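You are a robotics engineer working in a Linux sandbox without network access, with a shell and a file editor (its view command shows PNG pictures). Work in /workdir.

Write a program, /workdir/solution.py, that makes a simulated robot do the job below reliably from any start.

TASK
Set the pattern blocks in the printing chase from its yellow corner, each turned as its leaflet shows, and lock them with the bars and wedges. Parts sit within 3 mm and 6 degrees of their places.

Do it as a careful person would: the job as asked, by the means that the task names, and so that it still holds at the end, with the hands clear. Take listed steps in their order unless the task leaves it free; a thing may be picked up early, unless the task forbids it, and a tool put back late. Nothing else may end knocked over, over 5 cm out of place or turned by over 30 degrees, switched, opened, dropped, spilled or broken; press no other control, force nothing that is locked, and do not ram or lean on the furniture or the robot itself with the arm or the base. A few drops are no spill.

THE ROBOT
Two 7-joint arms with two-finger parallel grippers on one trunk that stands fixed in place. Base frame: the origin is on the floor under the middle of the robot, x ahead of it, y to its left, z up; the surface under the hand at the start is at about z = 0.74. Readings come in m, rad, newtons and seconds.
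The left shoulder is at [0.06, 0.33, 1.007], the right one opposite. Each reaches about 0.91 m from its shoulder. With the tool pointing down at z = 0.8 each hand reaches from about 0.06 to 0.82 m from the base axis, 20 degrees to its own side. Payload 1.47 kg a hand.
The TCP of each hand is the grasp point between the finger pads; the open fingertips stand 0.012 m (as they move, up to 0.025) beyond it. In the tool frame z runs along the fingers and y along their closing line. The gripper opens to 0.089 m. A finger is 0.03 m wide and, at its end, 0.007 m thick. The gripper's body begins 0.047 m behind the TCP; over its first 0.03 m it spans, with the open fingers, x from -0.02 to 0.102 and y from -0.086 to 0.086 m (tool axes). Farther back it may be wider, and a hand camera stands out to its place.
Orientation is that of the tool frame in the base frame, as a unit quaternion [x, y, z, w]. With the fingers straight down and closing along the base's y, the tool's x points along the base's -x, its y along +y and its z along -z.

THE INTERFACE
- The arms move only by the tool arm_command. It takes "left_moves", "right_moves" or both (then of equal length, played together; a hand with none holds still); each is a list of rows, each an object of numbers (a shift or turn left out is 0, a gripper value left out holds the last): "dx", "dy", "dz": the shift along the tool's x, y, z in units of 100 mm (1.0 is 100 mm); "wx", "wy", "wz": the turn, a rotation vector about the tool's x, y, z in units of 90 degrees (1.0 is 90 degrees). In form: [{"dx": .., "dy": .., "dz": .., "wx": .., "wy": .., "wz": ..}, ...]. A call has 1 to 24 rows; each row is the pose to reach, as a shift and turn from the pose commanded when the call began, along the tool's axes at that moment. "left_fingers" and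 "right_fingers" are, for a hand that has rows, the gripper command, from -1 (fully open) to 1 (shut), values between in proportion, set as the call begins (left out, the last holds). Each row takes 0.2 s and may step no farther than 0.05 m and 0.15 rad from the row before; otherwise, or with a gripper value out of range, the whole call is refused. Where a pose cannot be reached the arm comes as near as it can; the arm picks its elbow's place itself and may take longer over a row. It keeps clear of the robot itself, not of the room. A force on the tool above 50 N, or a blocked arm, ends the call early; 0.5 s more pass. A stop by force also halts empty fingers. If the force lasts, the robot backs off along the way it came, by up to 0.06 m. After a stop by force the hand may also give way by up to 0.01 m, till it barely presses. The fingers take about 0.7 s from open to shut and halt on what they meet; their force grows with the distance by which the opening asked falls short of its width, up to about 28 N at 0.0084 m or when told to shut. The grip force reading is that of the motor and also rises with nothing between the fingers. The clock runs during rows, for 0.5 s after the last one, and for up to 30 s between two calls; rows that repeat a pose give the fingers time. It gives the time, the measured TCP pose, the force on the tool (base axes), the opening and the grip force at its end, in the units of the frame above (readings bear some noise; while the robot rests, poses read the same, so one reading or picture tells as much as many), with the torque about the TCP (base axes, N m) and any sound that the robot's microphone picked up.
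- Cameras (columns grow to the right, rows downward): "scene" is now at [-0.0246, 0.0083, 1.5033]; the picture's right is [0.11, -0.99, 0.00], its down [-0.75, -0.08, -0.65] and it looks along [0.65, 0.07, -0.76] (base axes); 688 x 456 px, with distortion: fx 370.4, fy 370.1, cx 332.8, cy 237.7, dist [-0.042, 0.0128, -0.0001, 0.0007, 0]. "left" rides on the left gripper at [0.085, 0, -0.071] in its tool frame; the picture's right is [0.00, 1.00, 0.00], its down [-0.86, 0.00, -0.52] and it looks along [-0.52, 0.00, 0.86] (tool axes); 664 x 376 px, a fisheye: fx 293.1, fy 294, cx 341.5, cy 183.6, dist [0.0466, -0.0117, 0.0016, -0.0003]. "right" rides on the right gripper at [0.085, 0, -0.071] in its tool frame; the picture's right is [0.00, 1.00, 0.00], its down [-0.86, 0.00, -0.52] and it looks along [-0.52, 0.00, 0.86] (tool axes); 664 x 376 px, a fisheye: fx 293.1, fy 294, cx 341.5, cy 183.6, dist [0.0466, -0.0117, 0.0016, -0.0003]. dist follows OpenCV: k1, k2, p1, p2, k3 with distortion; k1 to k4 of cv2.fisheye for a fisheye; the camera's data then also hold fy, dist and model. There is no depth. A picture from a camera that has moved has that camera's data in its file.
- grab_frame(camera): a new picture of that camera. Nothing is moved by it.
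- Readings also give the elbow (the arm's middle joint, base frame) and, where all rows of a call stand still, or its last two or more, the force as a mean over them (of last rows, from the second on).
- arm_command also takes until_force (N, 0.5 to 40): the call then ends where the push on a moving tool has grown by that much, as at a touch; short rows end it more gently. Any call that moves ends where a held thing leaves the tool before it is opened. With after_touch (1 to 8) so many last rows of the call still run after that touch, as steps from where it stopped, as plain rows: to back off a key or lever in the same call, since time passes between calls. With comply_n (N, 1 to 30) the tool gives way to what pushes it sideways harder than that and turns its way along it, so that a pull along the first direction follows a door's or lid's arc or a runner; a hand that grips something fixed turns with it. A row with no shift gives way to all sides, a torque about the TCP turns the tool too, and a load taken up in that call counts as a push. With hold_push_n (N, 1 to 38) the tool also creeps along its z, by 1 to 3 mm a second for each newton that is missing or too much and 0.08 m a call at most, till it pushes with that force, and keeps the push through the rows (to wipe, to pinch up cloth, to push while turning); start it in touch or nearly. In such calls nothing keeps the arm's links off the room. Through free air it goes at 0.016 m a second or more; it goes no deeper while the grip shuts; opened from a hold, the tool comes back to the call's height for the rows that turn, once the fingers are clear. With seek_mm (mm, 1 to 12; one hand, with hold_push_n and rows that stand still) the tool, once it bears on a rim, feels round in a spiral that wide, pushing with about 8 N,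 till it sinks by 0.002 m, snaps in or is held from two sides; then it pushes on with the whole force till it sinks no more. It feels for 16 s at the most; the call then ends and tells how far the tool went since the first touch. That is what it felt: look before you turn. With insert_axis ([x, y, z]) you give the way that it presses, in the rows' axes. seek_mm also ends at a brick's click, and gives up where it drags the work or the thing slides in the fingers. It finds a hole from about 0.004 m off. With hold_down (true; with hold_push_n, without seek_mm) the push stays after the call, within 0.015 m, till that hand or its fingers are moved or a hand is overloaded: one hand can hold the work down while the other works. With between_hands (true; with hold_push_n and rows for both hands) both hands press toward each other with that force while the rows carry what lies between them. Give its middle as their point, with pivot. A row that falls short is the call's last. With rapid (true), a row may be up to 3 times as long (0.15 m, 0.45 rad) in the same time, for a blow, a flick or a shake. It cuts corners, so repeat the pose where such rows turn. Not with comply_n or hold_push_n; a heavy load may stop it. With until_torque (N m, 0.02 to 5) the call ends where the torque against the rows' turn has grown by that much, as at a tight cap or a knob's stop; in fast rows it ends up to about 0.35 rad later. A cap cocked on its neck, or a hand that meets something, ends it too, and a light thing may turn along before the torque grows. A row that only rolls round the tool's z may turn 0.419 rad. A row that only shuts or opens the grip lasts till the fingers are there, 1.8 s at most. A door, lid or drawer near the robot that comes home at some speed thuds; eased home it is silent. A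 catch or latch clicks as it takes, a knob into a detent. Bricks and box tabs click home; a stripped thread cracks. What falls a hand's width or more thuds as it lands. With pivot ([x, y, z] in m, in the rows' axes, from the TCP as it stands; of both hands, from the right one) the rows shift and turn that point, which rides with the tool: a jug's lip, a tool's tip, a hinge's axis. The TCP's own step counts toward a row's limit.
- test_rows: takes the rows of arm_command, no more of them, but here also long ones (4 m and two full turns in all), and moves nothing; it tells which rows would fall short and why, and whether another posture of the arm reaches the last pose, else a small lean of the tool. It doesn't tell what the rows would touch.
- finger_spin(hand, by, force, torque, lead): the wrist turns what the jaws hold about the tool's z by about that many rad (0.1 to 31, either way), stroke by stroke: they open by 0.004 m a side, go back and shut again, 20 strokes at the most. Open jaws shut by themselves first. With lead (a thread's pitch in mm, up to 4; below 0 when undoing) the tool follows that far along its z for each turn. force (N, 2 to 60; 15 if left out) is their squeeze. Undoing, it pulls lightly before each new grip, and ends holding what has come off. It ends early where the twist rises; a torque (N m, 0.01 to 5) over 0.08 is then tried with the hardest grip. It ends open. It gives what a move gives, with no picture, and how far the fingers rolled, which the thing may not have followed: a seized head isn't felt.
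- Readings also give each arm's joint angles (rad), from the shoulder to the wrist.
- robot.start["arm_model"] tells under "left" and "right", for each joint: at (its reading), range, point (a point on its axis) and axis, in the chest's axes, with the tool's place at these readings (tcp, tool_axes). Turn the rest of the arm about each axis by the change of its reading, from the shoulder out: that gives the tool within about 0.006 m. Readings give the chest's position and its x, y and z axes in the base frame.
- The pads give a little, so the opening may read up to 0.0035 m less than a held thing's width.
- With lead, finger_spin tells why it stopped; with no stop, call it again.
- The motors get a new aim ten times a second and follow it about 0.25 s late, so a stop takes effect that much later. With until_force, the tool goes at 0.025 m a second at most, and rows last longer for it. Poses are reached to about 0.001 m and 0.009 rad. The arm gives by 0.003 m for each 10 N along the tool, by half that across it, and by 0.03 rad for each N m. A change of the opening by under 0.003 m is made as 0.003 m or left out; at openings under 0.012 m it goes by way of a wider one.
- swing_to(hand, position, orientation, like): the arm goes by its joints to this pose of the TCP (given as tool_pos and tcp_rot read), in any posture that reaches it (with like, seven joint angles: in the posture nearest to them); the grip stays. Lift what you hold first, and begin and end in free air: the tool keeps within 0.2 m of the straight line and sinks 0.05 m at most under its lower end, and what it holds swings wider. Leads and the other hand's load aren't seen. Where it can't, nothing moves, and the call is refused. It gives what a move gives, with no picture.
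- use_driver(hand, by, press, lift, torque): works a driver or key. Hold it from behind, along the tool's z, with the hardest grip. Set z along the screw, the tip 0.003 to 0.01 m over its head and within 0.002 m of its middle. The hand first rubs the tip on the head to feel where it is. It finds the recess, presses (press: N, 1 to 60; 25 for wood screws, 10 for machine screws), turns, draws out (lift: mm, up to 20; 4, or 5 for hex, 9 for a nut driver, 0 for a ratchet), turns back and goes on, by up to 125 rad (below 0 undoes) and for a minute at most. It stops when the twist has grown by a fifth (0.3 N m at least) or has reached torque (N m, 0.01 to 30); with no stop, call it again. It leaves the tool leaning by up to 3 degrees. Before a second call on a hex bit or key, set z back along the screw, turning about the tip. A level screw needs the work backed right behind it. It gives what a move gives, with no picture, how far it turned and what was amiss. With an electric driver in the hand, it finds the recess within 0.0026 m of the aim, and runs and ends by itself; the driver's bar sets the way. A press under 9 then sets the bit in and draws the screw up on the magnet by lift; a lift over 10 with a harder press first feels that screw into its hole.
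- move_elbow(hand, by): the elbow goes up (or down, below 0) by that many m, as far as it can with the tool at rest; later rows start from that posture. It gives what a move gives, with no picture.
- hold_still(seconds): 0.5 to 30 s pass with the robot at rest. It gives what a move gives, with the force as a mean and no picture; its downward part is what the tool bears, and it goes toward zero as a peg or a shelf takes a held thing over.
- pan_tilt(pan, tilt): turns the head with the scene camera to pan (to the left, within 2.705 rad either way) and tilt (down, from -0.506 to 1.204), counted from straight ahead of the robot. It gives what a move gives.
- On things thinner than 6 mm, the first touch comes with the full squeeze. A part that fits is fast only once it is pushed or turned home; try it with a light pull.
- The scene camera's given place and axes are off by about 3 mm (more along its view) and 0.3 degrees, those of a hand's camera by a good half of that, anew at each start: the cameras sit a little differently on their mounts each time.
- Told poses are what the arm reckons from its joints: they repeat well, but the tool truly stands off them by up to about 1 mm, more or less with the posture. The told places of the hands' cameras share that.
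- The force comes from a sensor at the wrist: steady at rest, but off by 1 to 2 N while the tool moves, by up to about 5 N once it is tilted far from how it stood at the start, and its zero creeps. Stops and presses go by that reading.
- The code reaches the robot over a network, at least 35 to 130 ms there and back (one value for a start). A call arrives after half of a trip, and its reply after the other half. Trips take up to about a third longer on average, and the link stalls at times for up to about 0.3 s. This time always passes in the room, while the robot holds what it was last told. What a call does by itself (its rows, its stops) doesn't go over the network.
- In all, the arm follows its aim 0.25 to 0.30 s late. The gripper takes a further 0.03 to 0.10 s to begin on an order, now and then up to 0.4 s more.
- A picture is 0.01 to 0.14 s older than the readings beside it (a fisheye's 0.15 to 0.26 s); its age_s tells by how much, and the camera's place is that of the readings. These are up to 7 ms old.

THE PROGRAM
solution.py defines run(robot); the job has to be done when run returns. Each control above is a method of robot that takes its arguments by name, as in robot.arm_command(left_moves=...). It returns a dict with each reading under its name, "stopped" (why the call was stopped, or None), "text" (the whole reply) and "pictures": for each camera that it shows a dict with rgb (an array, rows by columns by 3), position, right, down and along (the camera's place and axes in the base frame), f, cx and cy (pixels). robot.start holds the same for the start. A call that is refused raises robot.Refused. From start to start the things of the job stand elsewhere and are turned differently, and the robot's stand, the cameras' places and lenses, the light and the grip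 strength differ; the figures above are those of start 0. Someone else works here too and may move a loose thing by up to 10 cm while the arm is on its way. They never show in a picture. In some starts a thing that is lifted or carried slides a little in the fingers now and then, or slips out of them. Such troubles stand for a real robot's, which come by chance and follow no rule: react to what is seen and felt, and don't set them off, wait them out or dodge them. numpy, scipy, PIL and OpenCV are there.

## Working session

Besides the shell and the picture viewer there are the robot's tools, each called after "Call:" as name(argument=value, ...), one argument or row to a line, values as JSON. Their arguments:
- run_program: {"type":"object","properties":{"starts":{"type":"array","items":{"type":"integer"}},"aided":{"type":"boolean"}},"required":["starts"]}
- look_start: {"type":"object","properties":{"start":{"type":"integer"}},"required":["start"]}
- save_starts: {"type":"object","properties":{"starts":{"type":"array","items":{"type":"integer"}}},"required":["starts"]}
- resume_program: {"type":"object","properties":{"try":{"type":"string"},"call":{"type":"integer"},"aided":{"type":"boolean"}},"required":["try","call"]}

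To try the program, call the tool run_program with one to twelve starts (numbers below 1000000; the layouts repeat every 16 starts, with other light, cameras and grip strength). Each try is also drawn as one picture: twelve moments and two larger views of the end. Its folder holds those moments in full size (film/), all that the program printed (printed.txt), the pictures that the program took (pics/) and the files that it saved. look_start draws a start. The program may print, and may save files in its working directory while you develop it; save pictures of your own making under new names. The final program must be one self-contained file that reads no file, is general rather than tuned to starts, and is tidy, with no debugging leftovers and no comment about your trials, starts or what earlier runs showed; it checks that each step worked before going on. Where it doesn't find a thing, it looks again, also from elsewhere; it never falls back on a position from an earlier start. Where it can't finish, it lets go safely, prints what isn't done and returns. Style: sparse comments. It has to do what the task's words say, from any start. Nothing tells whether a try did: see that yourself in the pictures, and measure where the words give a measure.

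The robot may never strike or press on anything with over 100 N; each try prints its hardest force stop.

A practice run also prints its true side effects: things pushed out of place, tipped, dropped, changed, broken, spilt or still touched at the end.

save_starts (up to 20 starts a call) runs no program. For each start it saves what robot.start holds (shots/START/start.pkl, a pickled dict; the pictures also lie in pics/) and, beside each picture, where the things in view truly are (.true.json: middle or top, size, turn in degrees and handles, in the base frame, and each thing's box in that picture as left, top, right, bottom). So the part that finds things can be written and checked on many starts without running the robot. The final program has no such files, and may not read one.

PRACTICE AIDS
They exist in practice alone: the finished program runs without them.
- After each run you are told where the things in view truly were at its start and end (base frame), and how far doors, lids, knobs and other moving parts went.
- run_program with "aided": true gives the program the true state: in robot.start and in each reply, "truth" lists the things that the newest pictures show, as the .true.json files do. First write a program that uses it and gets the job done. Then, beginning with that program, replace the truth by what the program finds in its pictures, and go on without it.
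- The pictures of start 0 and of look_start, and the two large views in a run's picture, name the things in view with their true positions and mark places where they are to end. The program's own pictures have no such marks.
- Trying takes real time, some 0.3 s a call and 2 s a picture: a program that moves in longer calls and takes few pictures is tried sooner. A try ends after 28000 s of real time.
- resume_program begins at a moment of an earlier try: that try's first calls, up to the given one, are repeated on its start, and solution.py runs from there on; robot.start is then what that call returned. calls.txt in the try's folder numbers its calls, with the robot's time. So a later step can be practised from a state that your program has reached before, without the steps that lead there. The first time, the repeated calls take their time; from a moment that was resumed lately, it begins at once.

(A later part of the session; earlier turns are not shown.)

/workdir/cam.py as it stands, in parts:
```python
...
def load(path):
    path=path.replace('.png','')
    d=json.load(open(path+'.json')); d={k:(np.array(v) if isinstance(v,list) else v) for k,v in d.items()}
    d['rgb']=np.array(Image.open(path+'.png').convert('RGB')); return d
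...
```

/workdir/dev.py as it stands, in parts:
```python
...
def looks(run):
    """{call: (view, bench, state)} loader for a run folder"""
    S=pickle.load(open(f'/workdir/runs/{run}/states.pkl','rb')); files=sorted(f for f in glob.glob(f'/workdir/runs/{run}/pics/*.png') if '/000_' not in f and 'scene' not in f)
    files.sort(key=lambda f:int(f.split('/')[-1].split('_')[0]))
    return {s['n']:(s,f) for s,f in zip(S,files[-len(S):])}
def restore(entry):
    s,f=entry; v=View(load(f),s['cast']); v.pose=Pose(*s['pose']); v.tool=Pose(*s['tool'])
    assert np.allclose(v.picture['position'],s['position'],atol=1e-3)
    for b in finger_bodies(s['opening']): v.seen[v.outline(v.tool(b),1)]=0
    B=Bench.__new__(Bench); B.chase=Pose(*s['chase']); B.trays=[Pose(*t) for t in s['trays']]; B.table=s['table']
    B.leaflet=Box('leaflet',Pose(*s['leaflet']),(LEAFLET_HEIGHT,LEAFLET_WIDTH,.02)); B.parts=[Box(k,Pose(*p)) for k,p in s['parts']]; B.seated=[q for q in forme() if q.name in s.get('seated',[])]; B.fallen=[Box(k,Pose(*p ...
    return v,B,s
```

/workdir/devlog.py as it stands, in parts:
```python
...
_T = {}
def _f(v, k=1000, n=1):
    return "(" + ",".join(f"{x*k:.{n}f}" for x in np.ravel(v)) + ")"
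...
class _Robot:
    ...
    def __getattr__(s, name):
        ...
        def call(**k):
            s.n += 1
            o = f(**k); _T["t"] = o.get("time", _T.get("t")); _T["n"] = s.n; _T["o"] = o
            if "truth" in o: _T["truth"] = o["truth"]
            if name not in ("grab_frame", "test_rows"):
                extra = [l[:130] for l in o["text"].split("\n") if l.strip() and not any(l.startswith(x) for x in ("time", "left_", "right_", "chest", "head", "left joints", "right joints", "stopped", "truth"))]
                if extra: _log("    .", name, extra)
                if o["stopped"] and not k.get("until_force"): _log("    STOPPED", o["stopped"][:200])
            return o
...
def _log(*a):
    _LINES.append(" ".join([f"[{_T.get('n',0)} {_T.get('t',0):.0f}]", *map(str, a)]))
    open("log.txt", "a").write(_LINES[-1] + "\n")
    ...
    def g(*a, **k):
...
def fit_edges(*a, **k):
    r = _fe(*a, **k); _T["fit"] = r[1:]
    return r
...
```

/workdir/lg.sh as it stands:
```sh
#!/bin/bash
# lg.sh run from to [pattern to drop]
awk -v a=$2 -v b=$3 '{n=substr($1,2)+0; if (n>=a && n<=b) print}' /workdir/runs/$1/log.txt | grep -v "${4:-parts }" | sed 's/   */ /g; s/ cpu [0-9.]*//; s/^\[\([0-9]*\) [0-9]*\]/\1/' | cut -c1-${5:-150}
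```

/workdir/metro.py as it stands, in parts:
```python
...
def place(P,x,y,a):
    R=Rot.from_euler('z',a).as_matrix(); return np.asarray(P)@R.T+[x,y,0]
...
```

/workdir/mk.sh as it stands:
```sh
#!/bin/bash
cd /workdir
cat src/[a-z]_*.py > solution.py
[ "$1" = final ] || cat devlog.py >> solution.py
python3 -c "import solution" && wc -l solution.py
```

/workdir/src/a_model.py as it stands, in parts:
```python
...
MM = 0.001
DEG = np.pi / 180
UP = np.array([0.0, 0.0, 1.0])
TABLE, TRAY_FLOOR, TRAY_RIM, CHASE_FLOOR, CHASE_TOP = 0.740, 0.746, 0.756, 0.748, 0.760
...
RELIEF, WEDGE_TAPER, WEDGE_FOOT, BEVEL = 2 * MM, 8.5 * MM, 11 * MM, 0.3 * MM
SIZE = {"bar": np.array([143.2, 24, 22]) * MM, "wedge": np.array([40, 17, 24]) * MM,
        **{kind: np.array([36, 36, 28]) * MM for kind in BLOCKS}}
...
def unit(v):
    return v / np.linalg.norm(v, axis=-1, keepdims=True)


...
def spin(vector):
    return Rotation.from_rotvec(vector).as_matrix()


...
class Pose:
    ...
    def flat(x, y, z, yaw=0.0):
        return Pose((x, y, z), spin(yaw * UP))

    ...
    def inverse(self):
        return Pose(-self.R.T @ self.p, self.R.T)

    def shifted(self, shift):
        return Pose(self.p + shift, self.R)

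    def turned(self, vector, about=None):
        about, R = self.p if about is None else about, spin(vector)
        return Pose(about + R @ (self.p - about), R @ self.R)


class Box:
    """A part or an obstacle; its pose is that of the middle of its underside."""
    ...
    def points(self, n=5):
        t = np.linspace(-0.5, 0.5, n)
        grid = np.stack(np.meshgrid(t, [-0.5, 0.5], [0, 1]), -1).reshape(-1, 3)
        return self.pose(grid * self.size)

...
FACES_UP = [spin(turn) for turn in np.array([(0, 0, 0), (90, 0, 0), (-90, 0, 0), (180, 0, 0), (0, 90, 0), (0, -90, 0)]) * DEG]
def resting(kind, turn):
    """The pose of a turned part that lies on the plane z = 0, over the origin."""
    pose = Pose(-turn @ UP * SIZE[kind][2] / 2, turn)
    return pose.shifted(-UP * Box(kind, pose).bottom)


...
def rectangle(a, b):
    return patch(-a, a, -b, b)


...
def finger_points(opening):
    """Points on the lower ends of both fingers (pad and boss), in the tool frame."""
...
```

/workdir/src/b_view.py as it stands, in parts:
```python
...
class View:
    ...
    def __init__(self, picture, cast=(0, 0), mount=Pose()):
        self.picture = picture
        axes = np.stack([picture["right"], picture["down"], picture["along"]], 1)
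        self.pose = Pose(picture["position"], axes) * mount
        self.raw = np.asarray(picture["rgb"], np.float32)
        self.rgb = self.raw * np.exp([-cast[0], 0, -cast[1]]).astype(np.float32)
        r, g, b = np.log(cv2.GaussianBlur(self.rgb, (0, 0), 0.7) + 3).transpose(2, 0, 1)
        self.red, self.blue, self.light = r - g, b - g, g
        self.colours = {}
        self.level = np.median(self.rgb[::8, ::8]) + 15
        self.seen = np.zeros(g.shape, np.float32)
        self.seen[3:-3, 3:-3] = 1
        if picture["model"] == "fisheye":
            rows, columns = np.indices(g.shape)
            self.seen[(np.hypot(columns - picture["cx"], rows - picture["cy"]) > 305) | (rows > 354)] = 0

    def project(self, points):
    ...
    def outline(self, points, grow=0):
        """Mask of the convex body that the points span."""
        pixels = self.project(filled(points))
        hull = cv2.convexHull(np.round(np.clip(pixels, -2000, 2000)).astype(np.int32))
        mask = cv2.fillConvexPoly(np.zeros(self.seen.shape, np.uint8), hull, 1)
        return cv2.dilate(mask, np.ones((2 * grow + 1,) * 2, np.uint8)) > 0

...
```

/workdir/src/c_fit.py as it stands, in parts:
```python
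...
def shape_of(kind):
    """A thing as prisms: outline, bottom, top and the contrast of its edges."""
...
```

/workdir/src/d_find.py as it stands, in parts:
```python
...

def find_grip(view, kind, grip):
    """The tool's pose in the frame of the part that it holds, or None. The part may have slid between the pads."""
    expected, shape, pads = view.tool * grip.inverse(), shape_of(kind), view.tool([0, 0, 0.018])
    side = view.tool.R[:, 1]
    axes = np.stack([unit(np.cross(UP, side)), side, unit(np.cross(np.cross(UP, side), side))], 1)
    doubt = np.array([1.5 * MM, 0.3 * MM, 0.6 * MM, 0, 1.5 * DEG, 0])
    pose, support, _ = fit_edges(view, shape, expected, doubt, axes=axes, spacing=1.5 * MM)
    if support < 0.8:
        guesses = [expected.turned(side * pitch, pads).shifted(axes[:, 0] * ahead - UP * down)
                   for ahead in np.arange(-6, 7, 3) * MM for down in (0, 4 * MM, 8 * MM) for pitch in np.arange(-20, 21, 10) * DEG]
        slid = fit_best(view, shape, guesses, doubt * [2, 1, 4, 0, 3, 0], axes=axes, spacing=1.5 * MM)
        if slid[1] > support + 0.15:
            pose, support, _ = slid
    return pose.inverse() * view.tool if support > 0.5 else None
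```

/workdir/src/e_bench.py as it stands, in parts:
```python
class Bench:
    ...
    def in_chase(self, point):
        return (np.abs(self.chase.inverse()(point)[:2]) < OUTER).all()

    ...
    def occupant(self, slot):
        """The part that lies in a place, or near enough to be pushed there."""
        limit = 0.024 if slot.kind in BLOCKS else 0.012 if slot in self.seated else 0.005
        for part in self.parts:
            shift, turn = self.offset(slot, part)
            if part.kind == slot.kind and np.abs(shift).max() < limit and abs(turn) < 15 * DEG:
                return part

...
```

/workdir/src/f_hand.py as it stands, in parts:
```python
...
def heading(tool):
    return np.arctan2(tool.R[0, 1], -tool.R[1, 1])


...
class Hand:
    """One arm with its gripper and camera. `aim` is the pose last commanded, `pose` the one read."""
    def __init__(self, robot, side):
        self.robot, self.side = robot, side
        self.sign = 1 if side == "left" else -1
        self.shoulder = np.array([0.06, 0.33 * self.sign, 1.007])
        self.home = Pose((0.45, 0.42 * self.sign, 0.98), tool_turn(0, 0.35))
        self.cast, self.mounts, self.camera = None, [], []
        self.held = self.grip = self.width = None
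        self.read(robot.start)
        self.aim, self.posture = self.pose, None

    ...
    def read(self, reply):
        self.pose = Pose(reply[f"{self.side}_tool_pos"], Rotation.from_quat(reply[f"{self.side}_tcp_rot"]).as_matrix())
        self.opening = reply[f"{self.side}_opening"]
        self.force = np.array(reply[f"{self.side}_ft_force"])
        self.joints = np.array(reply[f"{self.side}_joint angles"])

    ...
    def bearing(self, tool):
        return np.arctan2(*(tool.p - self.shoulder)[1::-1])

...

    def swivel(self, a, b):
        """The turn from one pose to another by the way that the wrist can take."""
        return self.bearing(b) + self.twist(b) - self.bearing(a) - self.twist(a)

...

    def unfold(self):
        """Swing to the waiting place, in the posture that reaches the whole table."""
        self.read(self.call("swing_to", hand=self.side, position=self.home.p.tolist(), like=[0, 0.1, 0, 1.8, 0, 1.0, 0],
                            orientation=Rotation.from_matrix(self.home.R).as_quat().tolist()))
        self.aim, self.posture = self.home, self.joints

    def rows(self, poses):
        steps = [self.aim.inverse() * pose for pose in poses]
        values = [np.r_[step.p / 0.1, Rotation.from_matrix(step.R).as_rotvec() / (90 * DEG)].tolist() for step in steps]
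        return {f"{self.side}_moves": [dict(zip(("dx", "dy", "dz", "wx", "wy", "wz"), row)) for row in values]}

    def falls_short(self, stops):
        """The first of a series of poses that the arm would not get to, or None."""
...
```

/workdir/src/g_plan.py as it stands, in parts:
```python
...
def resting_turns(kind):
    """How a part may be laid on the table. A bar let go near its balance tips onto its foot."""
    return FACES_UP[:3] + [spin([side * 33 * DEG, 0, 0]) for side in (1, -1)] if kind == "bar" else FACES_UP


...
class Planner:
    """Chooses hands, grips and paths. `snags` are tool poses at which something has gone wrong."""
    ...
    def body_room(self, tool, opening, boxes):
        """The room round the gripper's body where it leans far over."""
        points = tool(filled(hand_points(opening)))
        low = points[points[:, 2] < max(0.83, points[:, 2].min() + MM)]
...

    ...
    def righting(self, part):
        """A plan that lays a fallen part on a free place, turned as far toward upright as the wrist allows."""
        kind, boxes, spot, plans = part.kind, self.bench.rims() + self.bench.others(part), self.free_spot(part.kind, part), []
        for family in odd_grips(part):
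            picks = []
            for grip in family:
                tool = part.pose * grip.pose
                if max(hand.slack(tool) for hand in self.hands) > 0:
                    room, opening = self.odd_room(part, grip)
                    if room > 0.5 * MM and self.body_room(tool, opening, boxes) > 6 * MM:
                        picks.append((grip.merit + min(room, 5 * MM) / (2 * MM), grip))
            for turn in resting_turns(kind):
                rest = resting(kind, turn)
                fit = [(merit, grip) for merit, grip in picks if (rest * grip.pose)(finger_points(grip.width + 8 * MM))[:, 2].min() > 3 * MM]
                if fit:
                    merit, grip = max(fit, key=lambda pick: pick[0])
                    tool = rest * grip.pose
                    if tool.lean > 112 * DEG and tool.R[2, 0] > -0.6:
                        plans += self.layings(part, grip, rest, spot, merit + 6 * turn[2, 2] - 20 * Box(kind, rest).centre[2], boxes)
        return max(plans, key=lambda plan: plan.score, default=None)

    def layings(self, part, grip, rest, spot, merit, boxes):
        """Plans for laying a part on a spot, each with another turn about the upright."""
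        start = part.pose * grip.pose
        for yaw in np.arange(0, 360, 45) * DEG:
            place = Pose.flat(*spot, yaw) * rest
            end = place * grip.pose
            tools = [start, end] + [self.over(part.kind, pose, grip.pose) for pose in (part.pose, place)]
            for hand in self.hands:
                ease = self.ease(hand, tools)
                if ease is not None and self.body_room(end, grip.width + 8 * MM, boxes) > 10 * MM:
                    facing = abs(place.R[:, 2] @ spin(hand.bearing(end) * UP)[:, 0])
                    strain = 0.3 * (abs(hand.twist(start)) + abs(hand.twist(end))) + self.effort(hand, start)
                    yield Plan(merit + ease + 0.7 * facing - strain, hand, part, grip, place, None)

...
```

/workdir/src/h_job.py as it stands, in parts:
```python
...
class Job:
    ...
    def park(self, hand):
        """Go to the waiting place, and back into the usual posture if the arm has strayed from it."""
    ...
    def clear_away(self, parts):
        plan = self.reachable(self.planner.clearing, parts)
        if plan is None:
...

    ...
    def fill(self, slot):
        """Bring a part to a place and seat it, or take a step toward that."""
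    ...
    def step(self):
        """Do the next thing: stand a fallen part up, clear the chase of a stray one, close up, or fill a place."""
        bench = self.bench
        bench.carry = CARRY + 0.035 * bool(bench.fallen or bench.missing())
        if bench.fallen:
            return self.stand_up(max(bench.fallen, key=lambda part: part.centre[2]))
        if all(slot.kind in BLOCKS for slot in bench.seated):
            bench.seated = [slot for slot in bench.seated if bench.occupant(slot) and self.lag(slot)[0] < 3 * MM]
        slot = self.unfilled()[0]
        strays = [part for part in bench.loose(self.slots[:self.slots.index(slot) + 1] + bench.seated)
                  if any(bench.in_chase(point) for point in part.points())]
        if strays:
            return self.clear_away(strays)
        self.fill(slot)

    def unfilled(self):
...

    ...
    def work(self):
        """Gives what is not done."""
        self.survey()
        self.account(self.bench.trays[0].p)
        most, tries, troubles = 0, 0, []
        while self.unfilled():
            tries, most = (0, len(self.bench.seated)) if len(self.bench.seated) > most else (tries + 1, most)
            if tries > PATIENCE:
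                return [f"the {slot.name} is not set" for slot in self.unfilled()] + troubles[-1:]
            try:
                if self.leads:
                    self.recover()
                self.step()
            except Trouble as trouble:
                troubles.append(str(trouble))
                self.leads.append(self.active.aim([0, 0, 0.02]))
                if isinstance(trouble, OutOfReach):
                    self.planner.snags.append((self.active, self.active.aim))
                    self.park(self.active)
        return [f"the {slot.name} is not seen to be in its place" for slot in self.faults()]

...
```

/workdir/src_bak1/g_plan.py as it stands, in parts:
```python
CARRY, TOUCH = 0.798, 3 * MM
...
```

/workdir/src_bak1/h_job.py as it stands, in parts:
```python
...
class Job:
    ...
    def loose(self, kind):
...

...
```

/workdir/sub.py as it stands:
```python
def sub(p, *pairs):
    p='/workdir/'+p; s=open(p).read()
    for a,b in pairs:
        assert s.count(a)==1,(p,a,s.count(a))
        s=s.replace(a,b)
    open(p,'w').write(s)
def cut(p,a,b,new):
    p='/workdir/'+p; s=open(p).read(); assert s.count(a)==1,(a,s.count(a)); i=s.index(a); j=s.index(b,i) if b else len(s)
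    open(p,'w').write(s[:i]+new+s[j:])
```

```bash
cd /workdir && python3 - <<'E'
import pickle,numpy as np
np.set_printoptions(precision=3,suppress=True)
s=pickle.load(open('shots/0/start.pkl','rb')); m=s['arm_model']['left']
print(m if not isinstance(m,dict) else {k:(v if k!='joints' else None) for k,v in m.items()})
for j in (m['joints'] if isinstance(m,dict) and 'joints' in m else []): print(j)
E
./lg.sh 011_start10 43 70 "parts " 260
```

```text
{'at': [1.05994, -0.37455, -0.37943, 2.04867, -0.13596, 1.44531, -2.4185], 'range': [[-3.05433, 3.05433], [-2.02458, 2.05949], [-3.05433, 3.05433], [-0.05236, 3.15905], [-3.05433, 3.05433], [-1.65806, 3.10669], [-3.05433, 3.05433]], 'point': [[0.06, 0.33, 0.0], [0.06, 0.33, 0.0], [0.0076, 0.4235, 0.2727], [0.0467, 0.3934, 0.2905], [0.316, 0.1705, 0.3234], [0.316, 0.1705, 0.3234], [0.3729, 0.1203, 0.2264]], 'axis': [[0.0, 0.0, -1.0], [0.8723, 0.489, 0.0], [0.1789, -0.3192, -0.9307], [0.6416, 0.7549, -0.1356], [-0.7446, 0.6555, 0.1262], [0.6607, 0.7507, -0.0012], [0.0015, 0.0002, 1.0]], 'slides': [False, False, False, False, False, False, False], 'tcp': [0.3727, 0.1202, 0.0766], 'tool_axes': [[-1.0, -0.0014, 0.0015], [-0.0014, 1.0, -0.0002], [-0.0015, -0.0002, -1.0]]}
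43 search 1.25 leaf (560.9,376.6,760.0) up (0.00,0.00,1.00) true-est (0.1,-0.6,0.0)
43 search 1.43 leaf (603.8,383.2,764.0) up (-1.00,-0.05,0.00) true-est (-0.8,-0.2,0.0)
43 examined: missing [] fallen ['leaf (603.8,383.2,764.0) up (-1.00,-0.05,0.00) true-est (-0.8,-0.2,0.0)']
43 RIGHT leaf left 10.1 w36 m1.5 up 0.00->1.00 h3 t60 r0 -> h-90 t-30 r0 (450.0,0.0,740.0)
47 feel l g4 short 0.0 err (-0.2,0.4,-0.1) F (-0.5,0.1,-0.2) op 49.9 
48 fingers 0 -> 36.1 F (-0.4,0.1,-0.3)
51 . arm_command ['left hand out of reach, approached as far as the arm can: row 2 (row 2: joint 5, 6 at its end (1 is at the shoulder); short by 0.0']
51 !! Trouble in move the left hand could not reach
52 posture left (0.81,-0.06,-1.07,2.01,-3.08,-0.82,2.84)
52 !! Trouble in unfold the left arm refused: it found no way there; nothing moved
56 feel l g3 short 5.5 err (0.3,-0.3,5.5) F (0.2,0.0,0.1) op 36.1 STOP
57 fingers 44 -> 43.9 F (0.3,0.1,-0.3)
59 posture left (0.75,-0.81,-0.90,2.53,-0.75,0.92,0.32)
60 unfold left (-0.71,-0.52,0.41,2.56,0.44,0.77,-0.58)
60 END real 269
```

```bash
cd /workdir && cp -r src src_bak2 && python3 - <<'E'
from sub import *
sub('src/g_plan.py',
 ('spin([side * 33 * DEG, 0, 0])','spin([side * 40 * DEG, 0, 0])'),
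 ('[:, 2].min() > 3 * MM]','[:, 2].min() > 1.5 * MM]'),
 ('''                if ease is not None and self.body_room(end, grip.width + 8 * MM, boxes) > 10 * MM:
''','''                if ease is None or hand.may_flip(start) or hand.may_flip(end):
                    continue
                if self.body_room(end, grip.width + 8 * MM, boxes) > 10 * MM:
'''))
sub('src/f_hand.py',
 ('''    def swivel(self''','''    def may_flip(self, tool):
        """Whether the tool points so far outward that the wrist would have to pass its straight position."""
        return tool.R[:, 2] @ spin(self.bearing(tool) * UP)[:, 0] > 0.72

    def swivel(self'''))
cut('src/f_hand.py','    def unfold(self)','    def rows(','''    def unfold(self):
        """Swing to the waiting place, if possible in the posture that reaches the whole table."""
        swing = functools.partial(self.call, "swing_to", hand=self.side, position=self.home.p.tolist(),
                                  orientation=Rotation.from_matrix(self.home.R).as_quat().tolist())
        try:
            self.read(swing(like=[0, 0.1, 0, 1.8, 0, 1.0, 0]))
            self.posture = self.joints
        except Trouble:
            self.read(swing())
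        self.aim = self.home

''')
sub('src/f_hand.py',('self.aim, self.posture = self.pose, None','self.aim, self.posture = self.pose, self.joints'))
sub('src/h_job.py',('''                    self.park(self.active)
        return [f"the {slot.name} is not seen''','''                    with contextlib.suppress(Trouble):
                        self.park(self.active)
        return [f"the {slot.name} is not seen'''))
sub('src/b_view.py',('''        self.seen = np.zeros(g.shape, np.float32)
        self.seen[3:-3, 3:-3] = 1
''','''        self.frame = np.zeros(g.shape, np.float32)
        self.frame[3:-3, 3:-3] = 1
'''),('''            self.seen[(np.hypot(columns - picture["cx"], rows - picture["cy"]) > 305) | (rows > 354)] = 0
''','''            self.frame[(np.hypot(columns - picture["cx"], rows - picture["cy"]) > 305) | (rows > 354)] = 0
        self.seen = self.frame.copy()
'''))
cut('src/d_find.py','def find_grip(',None,'''def find_grip(view, kind, grip):
    """The tool's pose in the frame of the part that it holds, or None. The part may have slid between the pads."""
    expected, shape, pads = view.tool * grip.inverse(), shape_of(kind), view.tool([0, 0, 0.018])
    np.copyto(view.seen, view.frame, where=view.outline(Box(kind, expected).points(2), 4))
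    if kind == "wedge":
        toe = rectangle(SIZE[kind][0] / 2 - BEVEL, WEDGE_FOOT / 2)[1:3] * np.sign(grip.R[0, 0])
        shape.append((toe, 0, 0, kind))
    side = view.tool.R[:, 1]
    axes = np.stack([unit(np.cross(UP, side)), side, unit(np.cross(np.cross(UP, side), side))], 1)
    fits = []
    for down, pitch in itertools.product((0, 3 * MM, 6 * MM), (0, -6 * DEG, 6 * DEG)):
        guess = expected.turned(side * pitch, pads).shifted(-down * UP)
        pose, support, _ = fit_edges(view, shape, guess, (MM, 0.3 * MM, MM, 0, 1.5 * DEG, 0), axes=axes, spacing=1.5 * MM)
        fits.append((support + 0.1 * (down == pitch == 0), pose))
    support, pose = max(fits, key=lambda fit: fit[0])
    return pose.inverse() * view.tool if support > 0.6 else None
''')
E
export OMP_NUM_THREADS=1; python3 t28.py wedge; python3 t28.py bar;  python3 t28.py leaf,point,ring 3
cat > t31.py <<'E'
from dev import *
class Rb: start=pickle.load(open('/workdir/shots/0/start.pkl','rb'))
def t(q): return f"h{heading(q)/DEG:.0f} t{np.arctan2(q.R[2,0], -q.R[2,2])/DEG:.0f} r{np.arcsin(q.R[2,1])/DEG:.0f}"
v,B,s=restore(looks('011_start13')[800]); B.carry=CARRY+.035
H=[Hand(Rb,s) for s in ('left','right')]
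for h in H: h.aim=h.home
P=Planner(B,H)
for yaw in (0,45,90,135):
  for face in (1,2):
    part=Box('bar',Pose.flat(.42,0,TABLE,yaw*DEG)*resting('bar',FACES_UP[face])); B.fallen=[part]; B.parts=[p for p in B.parts if B.in_chase(p.pose.p)]
    r=P.righting(part); print(yaw,face,r.hand.side,round(r.score,1),t(part.pose*r.grip.pose),t(r.place*r.grip.pose),r.place.R[2,2].round(2),r.place.p, (r.place*r.grip.pose)(finger_points(r.grip.width+.008))[:,2].min().round(4))
E
python3 t31.py
```

```text
slid ('008_start0', 426) [ 1.13 -1.15  0.43]
slid ('011_start12', 639) [ 0.44 -1.2   1.13]
still 61 nan 0 mean [-0.07 -0.11 -0.06] sd [0.42 0.41 0.65] p95 [0.78 0.78 1.18] max [1.16 1.24 1.62]
slid 122 nan 0 mean [0.49 0.44 0.43] sd [1.41 1.33 1.54] p95 [3.03 2.73 3.12] max [4.85 4.31 5.59]
slid ('008_start3', 405) [-0.79 -2.94 -2.39]
still 19 nan 0 mean [ 0.02 -0.16  0.33] sd [0.79 0.84 0.61] p95 [1.39 1.42 1.06] max [1.64 2.21 1.89]
slid 38 nan 0 mean [0.04 0.31 0.42] sd [0.85 1.28 1.41] p95 [1.62 2.56 2.98] max [1.7  2.81 3.08]
slid ('011_start12', 294) [ 0.41 -1.18  0.26]
still 58 nan 0 mean [ 0.04 -0.13 -0.08] sd [0.61 0.76 0.85] p95 [0.94 1.09 0.93] max [2.99 3.7  5.32]
slid 116 nan 0 mean [ 0.17  0.35 -0.16] sd [1.44 1.59 2.41] p95 [2.99 2.99 4.83] max [4.65 4.55 6.14]
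0 1 right 8.2 h0 t0 r0 h0 t0 r50 0.77 [0.37 0.01 0.75] 0.7428
0 2 left 8.2 h0 t0 r-0 h0 t0 r-50 0.77 [ 0.37 -0.01  0.75] 0.7428
45 1 right 8.3 h45 t0 r0 h0 t0 r50 0.77 [0.37 0.01 0.75] 0.7428
45 2 right 8.3 h45 t0 r-0 h90 t-0 r-50 0.77 [0.38 0.   0.75] 0.7428
90 1 left 8.0 h-90 t0 r-0 h-0 t0 r-50 0.77 [ 0.37 -0.01  0.75] 0.7428
90 2 right 8.0 h90 t0 r-0 h90 t0 r-50 0.77 [0.38 0.   0.75] 0.7428
135 1 left 8.3 h-45 t0 r-0 h-0 t0 r-50 0.77 [ 0.37 -0.01  0.75] 0.7428
135 2 left 8.3 h-45 t0 r0 h-90 t-0 r50 0.77 [0.38 0.   0.75] 0.7428
```

```bash
cd /workdir && sed -n '786,792p' runs/011_start13/calls.txt | cut -c1-120; python3 - <<'E'
from sub import *
sub('devlog.py',('''            if "truth" in o: _T["truth"] = o["truth"]
''','''            if "truth" in o: _T["truth"] = o["truth"]
            for sd in ("left", "right"):
                j = o.get(sd + "_joint angles")
                if j is not None and name == "arm_command" and sd + "_moves" in k and (j[5] < 0.15 or abs(j[4]) > 2): _log("    wrist", sd, _f(j, 1, 2))
'''))
E
./mk.sh
```

```text
786 1407.5 s arm_command
787 1410.2 s arm_command
788 1411.4 s arm_command
789 1413.0 s arm_command
790 1417.2 s arm_command
791 1418.2 s arm_command
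792 1422.8 s arm_command
2036 solution.py
```

Call:
resume_program(
  try="011_start13",
  call=790,
  aided=true,
)

```text
start 13: the program ran to its end; ended at 1971 s after 150 calls; force stops 0; side effects: none; picture: runs/012_start13/film.png
truly, at the start (base frame, m): printing chase middle [0.593, 0.053, 0.75], turned 87.0 degrees; leaf block middle [0.652, 0.25, 0.76], turned -176.0 degrees; point block middle [0.65, -0.205, 0.76], turned -92.0 degrees; point block middle [0.577, -0.202, 0.76], turned 1.0 degrees; leaf block middle [0.652, 0.316, 0.76], turned -175.0 degrees; point block middle [0.653, -0.139, 0.76], turned 173.0 degrees; ring block middle [0.652, 0.382, 0.76], turned 176.0 degrees; ring block middle [0.579, 0.316, 0.76], turned 95.0 degrees; point block middle [0.575, -0.268, 0.76], turned -178.0 degrees; point block middle [0.725, 0.25, 0.76], turned -92.0 degrees; ring block middle [0.725, -0.142, 0.76], turned -92.0 degrees; ring block middle [0.647, -0.271, 0.76], turned 175.0 degrees; point block middle [0.729, 0.329, 0.76], turned 26.0 degrees; leaf block middle [0.579, 0.382, 0.76], turned -2.0 degrees; point block middle [0.579, 0.25, 0.76], turned 86.0 degrees; point block middle [0.725, -0.218, 0.76], turned 95.0 degrees
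truly, at the end (base frame, m): printing chase middle [0.593, 0.053, 0.75], turned 87.0 degrees; leaf block middle [0.628, 0.085, 0.762], turned -3.0 degrees; point block middle [0.587, -0.021, 0.762], turned 177.0 degrees; point block middle [0.625, 0.013, 0.762], turned -3.0 degrees; leaf block middle [0.623, -0.023, 0.762], turned -93.0 degrees; point block middle [0.517, 0.018, 0.762], turned 87.0 degrees; ring block middle [0.589, 0.015, 0.762], turned -93.0 degrees; ring block middle [0.554, 0.053, 0.762], turned 87.0 degrees; point block middle [0.518, 0.054, 0.762], turned 177.0 degrees; point block middle [0.551, -0.019, 0.762], turned -93.0 degrees; ring block middle [0.59, 0.051, 0.762], turned -3.0 degrees; ring block middle [0.553, 0.017, 0.762], turned 177.0 degrees; point block middle [0.626, 0.049, 0.762], turned -93.0 degrees; leaf block middle [0.52, 0.09, 0.762], turned 87.0 degrees; point block middle [0.556, 0.089, 0.762], turned -3.0 degrees; point block middle [0.592, 0.087, 0.762], turned 87.0 degrees
Not done: the leaf block 1,1 is not set
Not done: the point block 1,2 is not set
Not done: the point block 1,3 is not set
Not done: the leaf block 1,4 is not set
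Not done: the point block 2,1 is not set
Not done: the ring block 2,2 is not set
Not done: the ring block 2,3 is not set
Not done: the point block 2,4 is not set
Not done: the point block 3,1 is not set
Not done: the ring block 3,2 is not set
Not done: the ring block 3,3 is not set
Not done: the point block 3,4 is not set
Not done: the leaf block 4,1 is not set
Not done: the point block 4,2 is not set
Not done: the point block 4,3 is not set
Not done: the leaf block 4,4 is not set
Not done: the first bar is not set
Not done: the second bar is not set
Not done: the first wedge is not set
Not done: the second wedge is not set
Not done: the fingers have no room for a grip
ove the right hand could not reach
[129 1881] !! Trouble in step the fingers have no room for a grip
[131 1906] !! Trouble in move the right hand could not reach
[137 1911] !! Trouble in move the right hand could not reach
[138 1911] !! Trouble in step the fingers have no room for a grip
[140 1936] !! Trouble in move the right hand could not reach
[146 1942] !! Trouble in move the right hand could not reach
[147 1942] !! Trouble in step the fingers have no room for a grip
[149 1971] END real 977
```

```bash
cd /workdir && ./lg.sh 012_start13 0 75 "xxx" 250 | head -90
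```

```text
0 posture left (-0.68,-0.52,0.39,2.55,0.43,0.78,-0.57)
1 unfold left (-0.68,-0.52,0.39,2.56,0.43,0.77,-0.57)
1 posture right (-0.70,-0.52,0.40,2.56,0.45,0.77,-0.59)
2 unfold right (-0.70,-0.52,0.40,2.56,0.45,0.77,-0.59)
7 chase True (592.4,53.8,739.2)y87.2 moved (-1.1,-3.1,-0.8) fit (0.72,0.98)
9 parts 24110 sure 5
11 parts 26210 sure 0
13 parts 26211 sure 1
14 posture left (-1.03,-0.63,0.69,2.53,0.68,0.88,-0.77)
15 unfold left (-0.72,-0.52,0.42,2.55,0.45,0.78,-0.59)
17 parts 48312 sure 6
19 parts 48412 sure 1
21 parts 48412 sure 0
21 SURVEY (592.4,53.8,739.2)y87.2 ['(651.7,335.8,740.0)y-0.3', '(649.9,-224.2,740.0)y-2.5'] (905.2,62.3,858.7)y-0.3 ['(-0.1,0.2,0.7)', '(0.5,-1.9,-0.2)']
21 GLANCE (651.7,335.8,740.0) ['bar']
22 posture right (-2.44,0.76,2.28,2.54,-0.69,0.88,0.28)
23 unfold right (-0.73,-0.52,0.43,2.55,0.45,0.78,-0.59)
25 parts 48412 sure 0
25 GLANCE (580.0,340.0,740.0) ['bar']
27 parts 48422 sure 0
27 CLEAR ['point (555.5,90.2,761.2) up (0.00,0.00,1.00) true-est (0.5,-1.2,0.8)', 'point (590.5,88.8,761.2) up (0.00,0.00,1.00) true-est (1.5,-1.8,0.8)', 'leaf (629.4,89.4,761.2) up (0.00,0.00,1.00) true-est (-1.4,-4.4,0.8)', 'leaf (519.1,92.2,761.2)
27 !! Trouble in step the fingers have no room for a grip
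27 RECOVER at (539.6,339.8,930.3) None
28 EXAMINE (549.2,339.9,912.7)
29 wrist left (-0.37,-0.32,0.52,2.85,0.82,0.11,-0.64)
31 wrist left (-0.48,-0.09,0.41,2.64,0.69,0.11,-0.74)
33 wrist left (-0.46,0.08,0.42,2.50,-0.08,0.07,0.04)
35 wrist left (-0.37,-0.11,0.48,2.69,-0.12,0.05,0.24)
36 parts 48422 sure 0
36 parts 48422 sure 0
36 parts 48422 sure 0
36 parts 48422 sure 1
36 examined: missing [] fallen []
36 CLEAR ['point (555.5,90.2,761.2) up (0.00,0.00,1.00) true-est (0.5,-1.2,0.8)', 'point (590.5,88.8,761.2) up (0.00,0.00,1.00) true-est (1.5,-1.8,0.8)', 'leaf (629.4,89.4,761.2) up (0.00,0.00,1.00) true-est (-1.4,-4.4,0.8)', 'leaf (519.1,92.2,761.2)
36 !! Trouble in step the fingers have no room for a grip
36 RECOVER at (509.8,279.7,870.1) None
37 wrist left (-0.37,-0.11,0.48,2.69,-0.12,0.05,0.24)
37 EXAMINE (519.4,279.7,852.6)
38 wrist left (-0.07,-0.43,0.30,2.99,0.12,0.08,0.12)
40 wrist left (-0.04,-0.21,0.04,2.81,0.12,0.04,-0.12)
42 wrist left (-0.29,-0.00,0.35,2.58,-0.37,0.07,0.42)
44 wrist left (-0.22,-0.17,0.46,2.72,-0.41,0.10,0.65)
45 parts 48422 sure 0
45 parts 48422 sure 0
45 parts 48422 sure 1
45 parts 48422 sure 6
45 examined: missing [] fallen []
45 CLEAR ['leaf (629.4,89.4,761.2) up (0.00,0.00,1.00) true-est (-1.4,-4.4,0.8)', 'point (625.4,51.4,761.2) up (0.00,0.00,1.00) true-est (0.6,-2.4,0.8)', 'point (623.4,16.4,761.2) up (0.00,0.00,1.00) true-est (1.6,-3.4,0.8)', 'point (516.4,21.0,761.2
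45 !! Trouble in step the fingers have no room for a grip
45 RECOVER at (479.9,219.4,870.6) None
46 wrist left (-0.22,-0.17,0.46,2.72,-0.41,0.10,0.65)
46 EXAMINE (489.4,219.3,853.0)
49 wrist left (-0.02,-0.30,0.13,2.88,-0.26,0.06,0.37)
51 wrist left (-0.30,-0.07,0.50,2.62,-0.58,0.11,0.76)
54 parts 48422 sure 1
54 parts 48422 sure 0
54 parts 48422 sure 6
54 parts 48422 sure 7
54 examined: missing [] fallen []
54 CLEAR ['point (625.4,51.4,761.2) up (0.00,0.00,1.00) true-est (0.6,-2.4,0.8)', 'point (623.4,16.4,761.2) up (0.00,0.00,1.00) true-est (1.6,-3.4,0.8)', 'point (552.3,-18.5,761.2) up (0.00,0.00,1.00) true-est (-1.3,-0.5,0.8)', 'point (586.4,-20.2,76
54 !! Trouble in step the fingers have no room for a grip
54 RECOVER at (449.2,159.4,870.0) None
55 EXAMINE (458.8,159.5,852.5)
58 wrist left (0.03,-0.39,0.29,2.92,-0.35,0.12,0.66)
63 parts 48422 sure 1
63 parts 48422 sure 2
63 parts 48422 sure 10
63 parts 48422 sure 7
63 examined: missing [] fallen []
63 CLEAR ['point (623.4,16.4,761.2) up (0.00,0.00,1.00) true-est (1.6,-3.4,0.8)', 'point (586.4,-20.2,761.2) up (0.00,0.00,1.00) true-est (0.6,-0.8,0.8)', 'leaf (623.8,-22.2,761.2) up (0.00,0.00,1.00) true-est (-0.8,-0.8,0.8)', 'ring (552.3,17.7,761.
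63 !! Trouble in step the fingers have no room for a grip
63 RECOVER at (418.6,99.4,870.0) None
64 EXAMINE (428.2,99.5,852.5)
72 parts 48422 sure 0
72 parts 48422 sure 3
72 parts 48422 sure 12
72 parts 48422 sure 6
72 examined: missing [] fallen []
72 CLEAR ['point (623.4,16.4,761.2) up (0.00,0.00,1.00) true-est (1.6,-3.4,0.8)', 'leaf (623.8,-22.2,761.2) up (0.00,0.00,1.00) true-est (-0.8,-0.8,0.8)', 'bar (575.6,118.6,758.2) up (0.00,0.00,1.00)', 'point (625.2,49.5,761.2) up (0.00,0.00,1.00) tr
72 !! Trouble in step the fingers have no room for a grip
72 RECOVER at (388.3,38.9,870.0) None
73 EXAMINE (397.8,38.9,852.4)
```

```bash
cd /workdir && python3 - <<'E'
from sub import *
sub('src/h_job.py',('''        slot = self.unfilled()[0]
        strays = [part for part in bench.loose(self.slots[:self.slots.index(slot) + 1] + bench.seated)
                  if any(bench.in_chase(point) for point in part.points())]
        if strays:
            return self.clear_away(strays)
        self.fill(slot)
''','''        begun = list(itertools.takewhile(lambda slot: slot in bench.seated or bench.occupant(slot), self.slots))
        strays = [part for part in bench.loose(begun + bench.seated) if any(map(bench.in_chase, part.points()))]
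        if strays:
            return self.clear_away(strays)
        self.fill(self.unfilled()[0])
'''))
sub('devlog.py',('(j[5] < 0.15 or abs(j[4]) > 2)','(j[5] < 0.0 or abs(j[4]) > 2)'))
E
./mk.sh;  ./lg.sh 012_start13 80 150 "parts\|wrist\|CLEAR" 200 | head -24
```

```text
2035 solution.py
81 examined: missing [] fallen []
81 !! Trouble in step the fingers have no room for a grip
81 RECOVER at (357.7,-20.7,869.7) None
82 EXAMINE (367.3,-20.6,852.2)
83 posture left (0.11,-0.50,-0.35,2.57,-0.13,0.71,-0.15)
84 unfold left (-0.70,-0.52,0.41,2.56,0.45,0.77,-0.58)
93 search 2.08 bar (370.2,-0.2,751.0) up (0.00,0.00,1.00)
93 examined: missing [] fallen []
93 !! Trouble in step the fingers have no room for a grip
93 RECOVER at (328.0,-80.6,870.7) None
94 EXAMINE (337.5,-80.7,853.1)
102 examined: missing [] fallen []
102 !! Trouble in step the fingers have no room for a grip
102 RECOVER at (298.0,-140.9,870.2) None
103 EXAMINE (307.7,-140.9,852.7)
111 examined: missing [] fallen []
111 !! Trouble in step the fingers have no room for a grip
111 RECOVER at (267.9,-200.9,870.4) None
112 EXAMINE (277.5,-201.0,852.8)
113 . arm_command ['right hand out of reach, approached as far as the arm can: row 3 (row 3: joint 2, 4 at its end (1 is at the shoulder); short by 0.']
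113 !! Trouble in move the right hand could not reach
119 . arm_command ['right hand out of reach, approached as far as the arm can: row 2 (row 2: joint 2, 4 at its end (1 is at the shoulder); short by 0.']
119 !! Trouble in move the right hand could not reach
120 examined: missing [] fallen []
```

Call:
resume_program(
  try="011_start13",
  call=790,
  aided=true,
)

```text
start 13: the program ran to its end; ended at 1805 s after 220 calls; force stops 0; side effects: none; picture: runs/013_start13/film.png
truly, at the start (base frame, m): printing chase middle [0.593, 0.053, 0.75], turned 87.0 degrees; leaf block middle [0.652, 0.25, 0.76], turned -176.0 degrees; point block middle [0.65, -0.205, 0.76], turned -92.0 degrees; point block middle [0.577, -0.202, 0.76], turned 1.0 degrees; leaf block middle [0.652, 0.316, 0.76], turned -175.0 degrees; point block middle [0.653, -0.139, 0.76], turned 173.0 degrees; ring block middle [0.652, 0.382, 0.76], turned 176.0 degrees; ring block middle [0.579, 0.316, 0.76], turned 95.0 degrees; point block middle [0.575, -0.268, 0.76], turned -178.0 degrees; point block middle [0.725, 0.25, 0.76], turned -92.0 degrees; ring block middle [0.725, -0.142, 0.76], turned -92.0 degrees; ring block middle [0.647, -0.271, 0.76], turned 175.0 degrees; point block middle [0.729, 0.329, 0.76], turned 26.0 degrees; leaf block middle [0.579, 0.382, 0.76], turned -2.0 degrees; point block middle [0.579, 0.25, 0.76], turned 86.0 degrees; point block middle [0.725, -0.218, 0.76], turned 95.0 degrees
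truly, at the end (base frame, m): printing chase middle [0.593, 0.053, 0.75], turned 87.0 degrees; leaf block middle [0.628, 0.085, 0.762], turned -3.0 degrees; point block middle [0.587, -0.021, 0.762], turned 177.0 degrees; point block middle [0.625, 0.013, 0.762], turned -3.0 degrees; leaf block middle [0.623, -0.023, 0.762], turned -93.0 degrees; point block middle [0.517, 0.018, 0.762], turned 87.0 degrees; ring block middle [0.589, 0.015, 0.762], turned -93.0 degrees; ring block middle [0.554, 0.053, 0.762], turned 87.0 degrees; point block middle [0.518, 0.054, 0.762], turned 177.0 degrees; point block middle [0.551, -0.019, 0.762], turned -93.0 degrees; ring block middle [0.59, 0.051, 0.762], turned -3.0 degrees; ring block middle [0.553, 0.017, 0.762], turned 177.0 degrees; point block middle [0.626, 0.049, 0.762], turned -93.0 degrees; leaf block middle [0.52, 0.09, 0.762], turned 87.0 degrees; point block middle [0.556, 0.089, 0.762], turned -3.0 degrees; point block middle [0.592, 0.087, 0.762], turned 87.0 degrees
[91 1575] !! Trouble in grasp the fingers missed a bar
[217 1797] FAULTS []
[219 1805] END real 598
```

```bash
cd /workdir && ./lg.sh 013_start13 28 150 "parts \|forme\|chase" 170 | head -70
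```

```text
76 feel r g4 short 2.8 err (0.3,0.1,2.8) F (0.5,0.7,-0.6) op 0.0 STOP
77 press height -1.2
77 push 1.8 (-0.0,-1.0,0.0)
79 feel r g4 short 0.0 err (0.3,-0.5,-0.2) F (0.4,0.6,-1.6) op 0.0 
80 feel r g3 short 1.7 err (0.3,1.6,-0.2) F (0.3,2.1,-1.8) op 0.0 STOP
84 PLAN second bar right direct score 3.55 of 1 (369.3,1.8,740.0)y-1.1 head -1 tilt 10
87 same (1.2,-1.9,0.0) 1.3
89 feel r g4 short 0.0 err (-0.5,0.1,-0.3) F (0.2,0.7,-1.5) op 32.8 
90 fingers 0 -> 22.1 F (0.3,0.6,-1.3)
91 fingers 33 -> 33.3 F (0.4,0.9,-1.5)
91 !! Trouble in grasp the fingers missed a bar
91 RECOVER at (367.2,-0.1,783.4) None
92 EXAMINE (370.7,-0.1,763.7)
101 search 2.09 bar (370.8,0.7,752.0) up (-0.01,1.00,0.00)
101 examined: missing [] fallen ['bar (370.8,0.7,752.0) up (-0.01,1.00,0.00)']
101 RIGHT bar left 8.2 w22 m1.3 up 0.00->0.77 h0 t0 r-0 -> h0 t-0 r-50 (370.0,-7.1,747.7)
102 posture right (-0.33,-0.49,0.07,2.58,0.17,0.72,-0.37)
103 unfold right (-0.70,-0.52,0.41,2.56,0.45,0.77,-0.58)
107 feel l g4 short 0.0 err (-0.4,-0.1,-0.3) F (0.6,1.3,-0.4) op 35.6 
108 fingers 0 -> 22.1 F (0.5,1.1,-0.5)
112 feel l g3 short 5.9 err (0.7,0.0,5.9) F (-0.2,0.6,-0.4) op 22.1 STOP
113 fingers 30 -> 30.0 F (-0.3,0.3,-0.4)
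114 feel l g8 short 0.0 err (-0.5,0.1,0.1) F (-0.3,0.7,-0.4) op 30.0 
116 RECOVER at (450.5,418.3,981.4) None
117 EXAMINE (370.0,0.0,756.1)
126 search 2.11 bar (370.0,-9.2,751.0) up (0.00,0.00,1.00)
126 examined: missing [] fallen []
126 PLAN second bar left direct score 3.77 of 1 (370.3,-9.3,740.0)y-0.5 head -0 tilt 10
129 same (-0.6,-0.4,0.0) 0.2
131 feel l g4 short 0.0 err (0.2,-0.7,-0.5) F (0.3,1.3,-0.5) op 32.8 
132 fingers 0 -> 24.1 F (0.8,1.0,1.3)
136 grip bar shift (0.2,0.1,0.6) turn (-0.0,0.4,0.0) fit (0.71,1.00)
138 feel l g4 short 0.0 err (-0.3,-0.6,0.1) F (0.8,1.2,-1.1) op 24.1 
139 feel l g2.5 short 2.3 err (2.2,-0.6,-0.3) F (1.6,1.2,-1.3) op 24.1 STOP
140 feel l g5 short 0.0 err (-0.7,-0.1,0.2) F (1.2,1.2,-0.9) op 24.1 
141 feel l g2.5 short 3.7 err (-0.4,3.7,-0.1) F (0.9,2.2,-1.0) op 24.1 STOP
142 feel l g7 short 0.0 err (-0.1,0.4,-0.1) F (0.9,3.2,-1.8) op 24.1 
143 fingers 29 -> 28.8 F (0.8,1.4,-0.4)
148 feel l g4 short 4.4 err (-0.5,0.0,4.4) F (0.3,1.7,0.4) op 0.0 STOP
149 press height 0.4
149 push 2.6 (-1.0,0.0,0.0)
```

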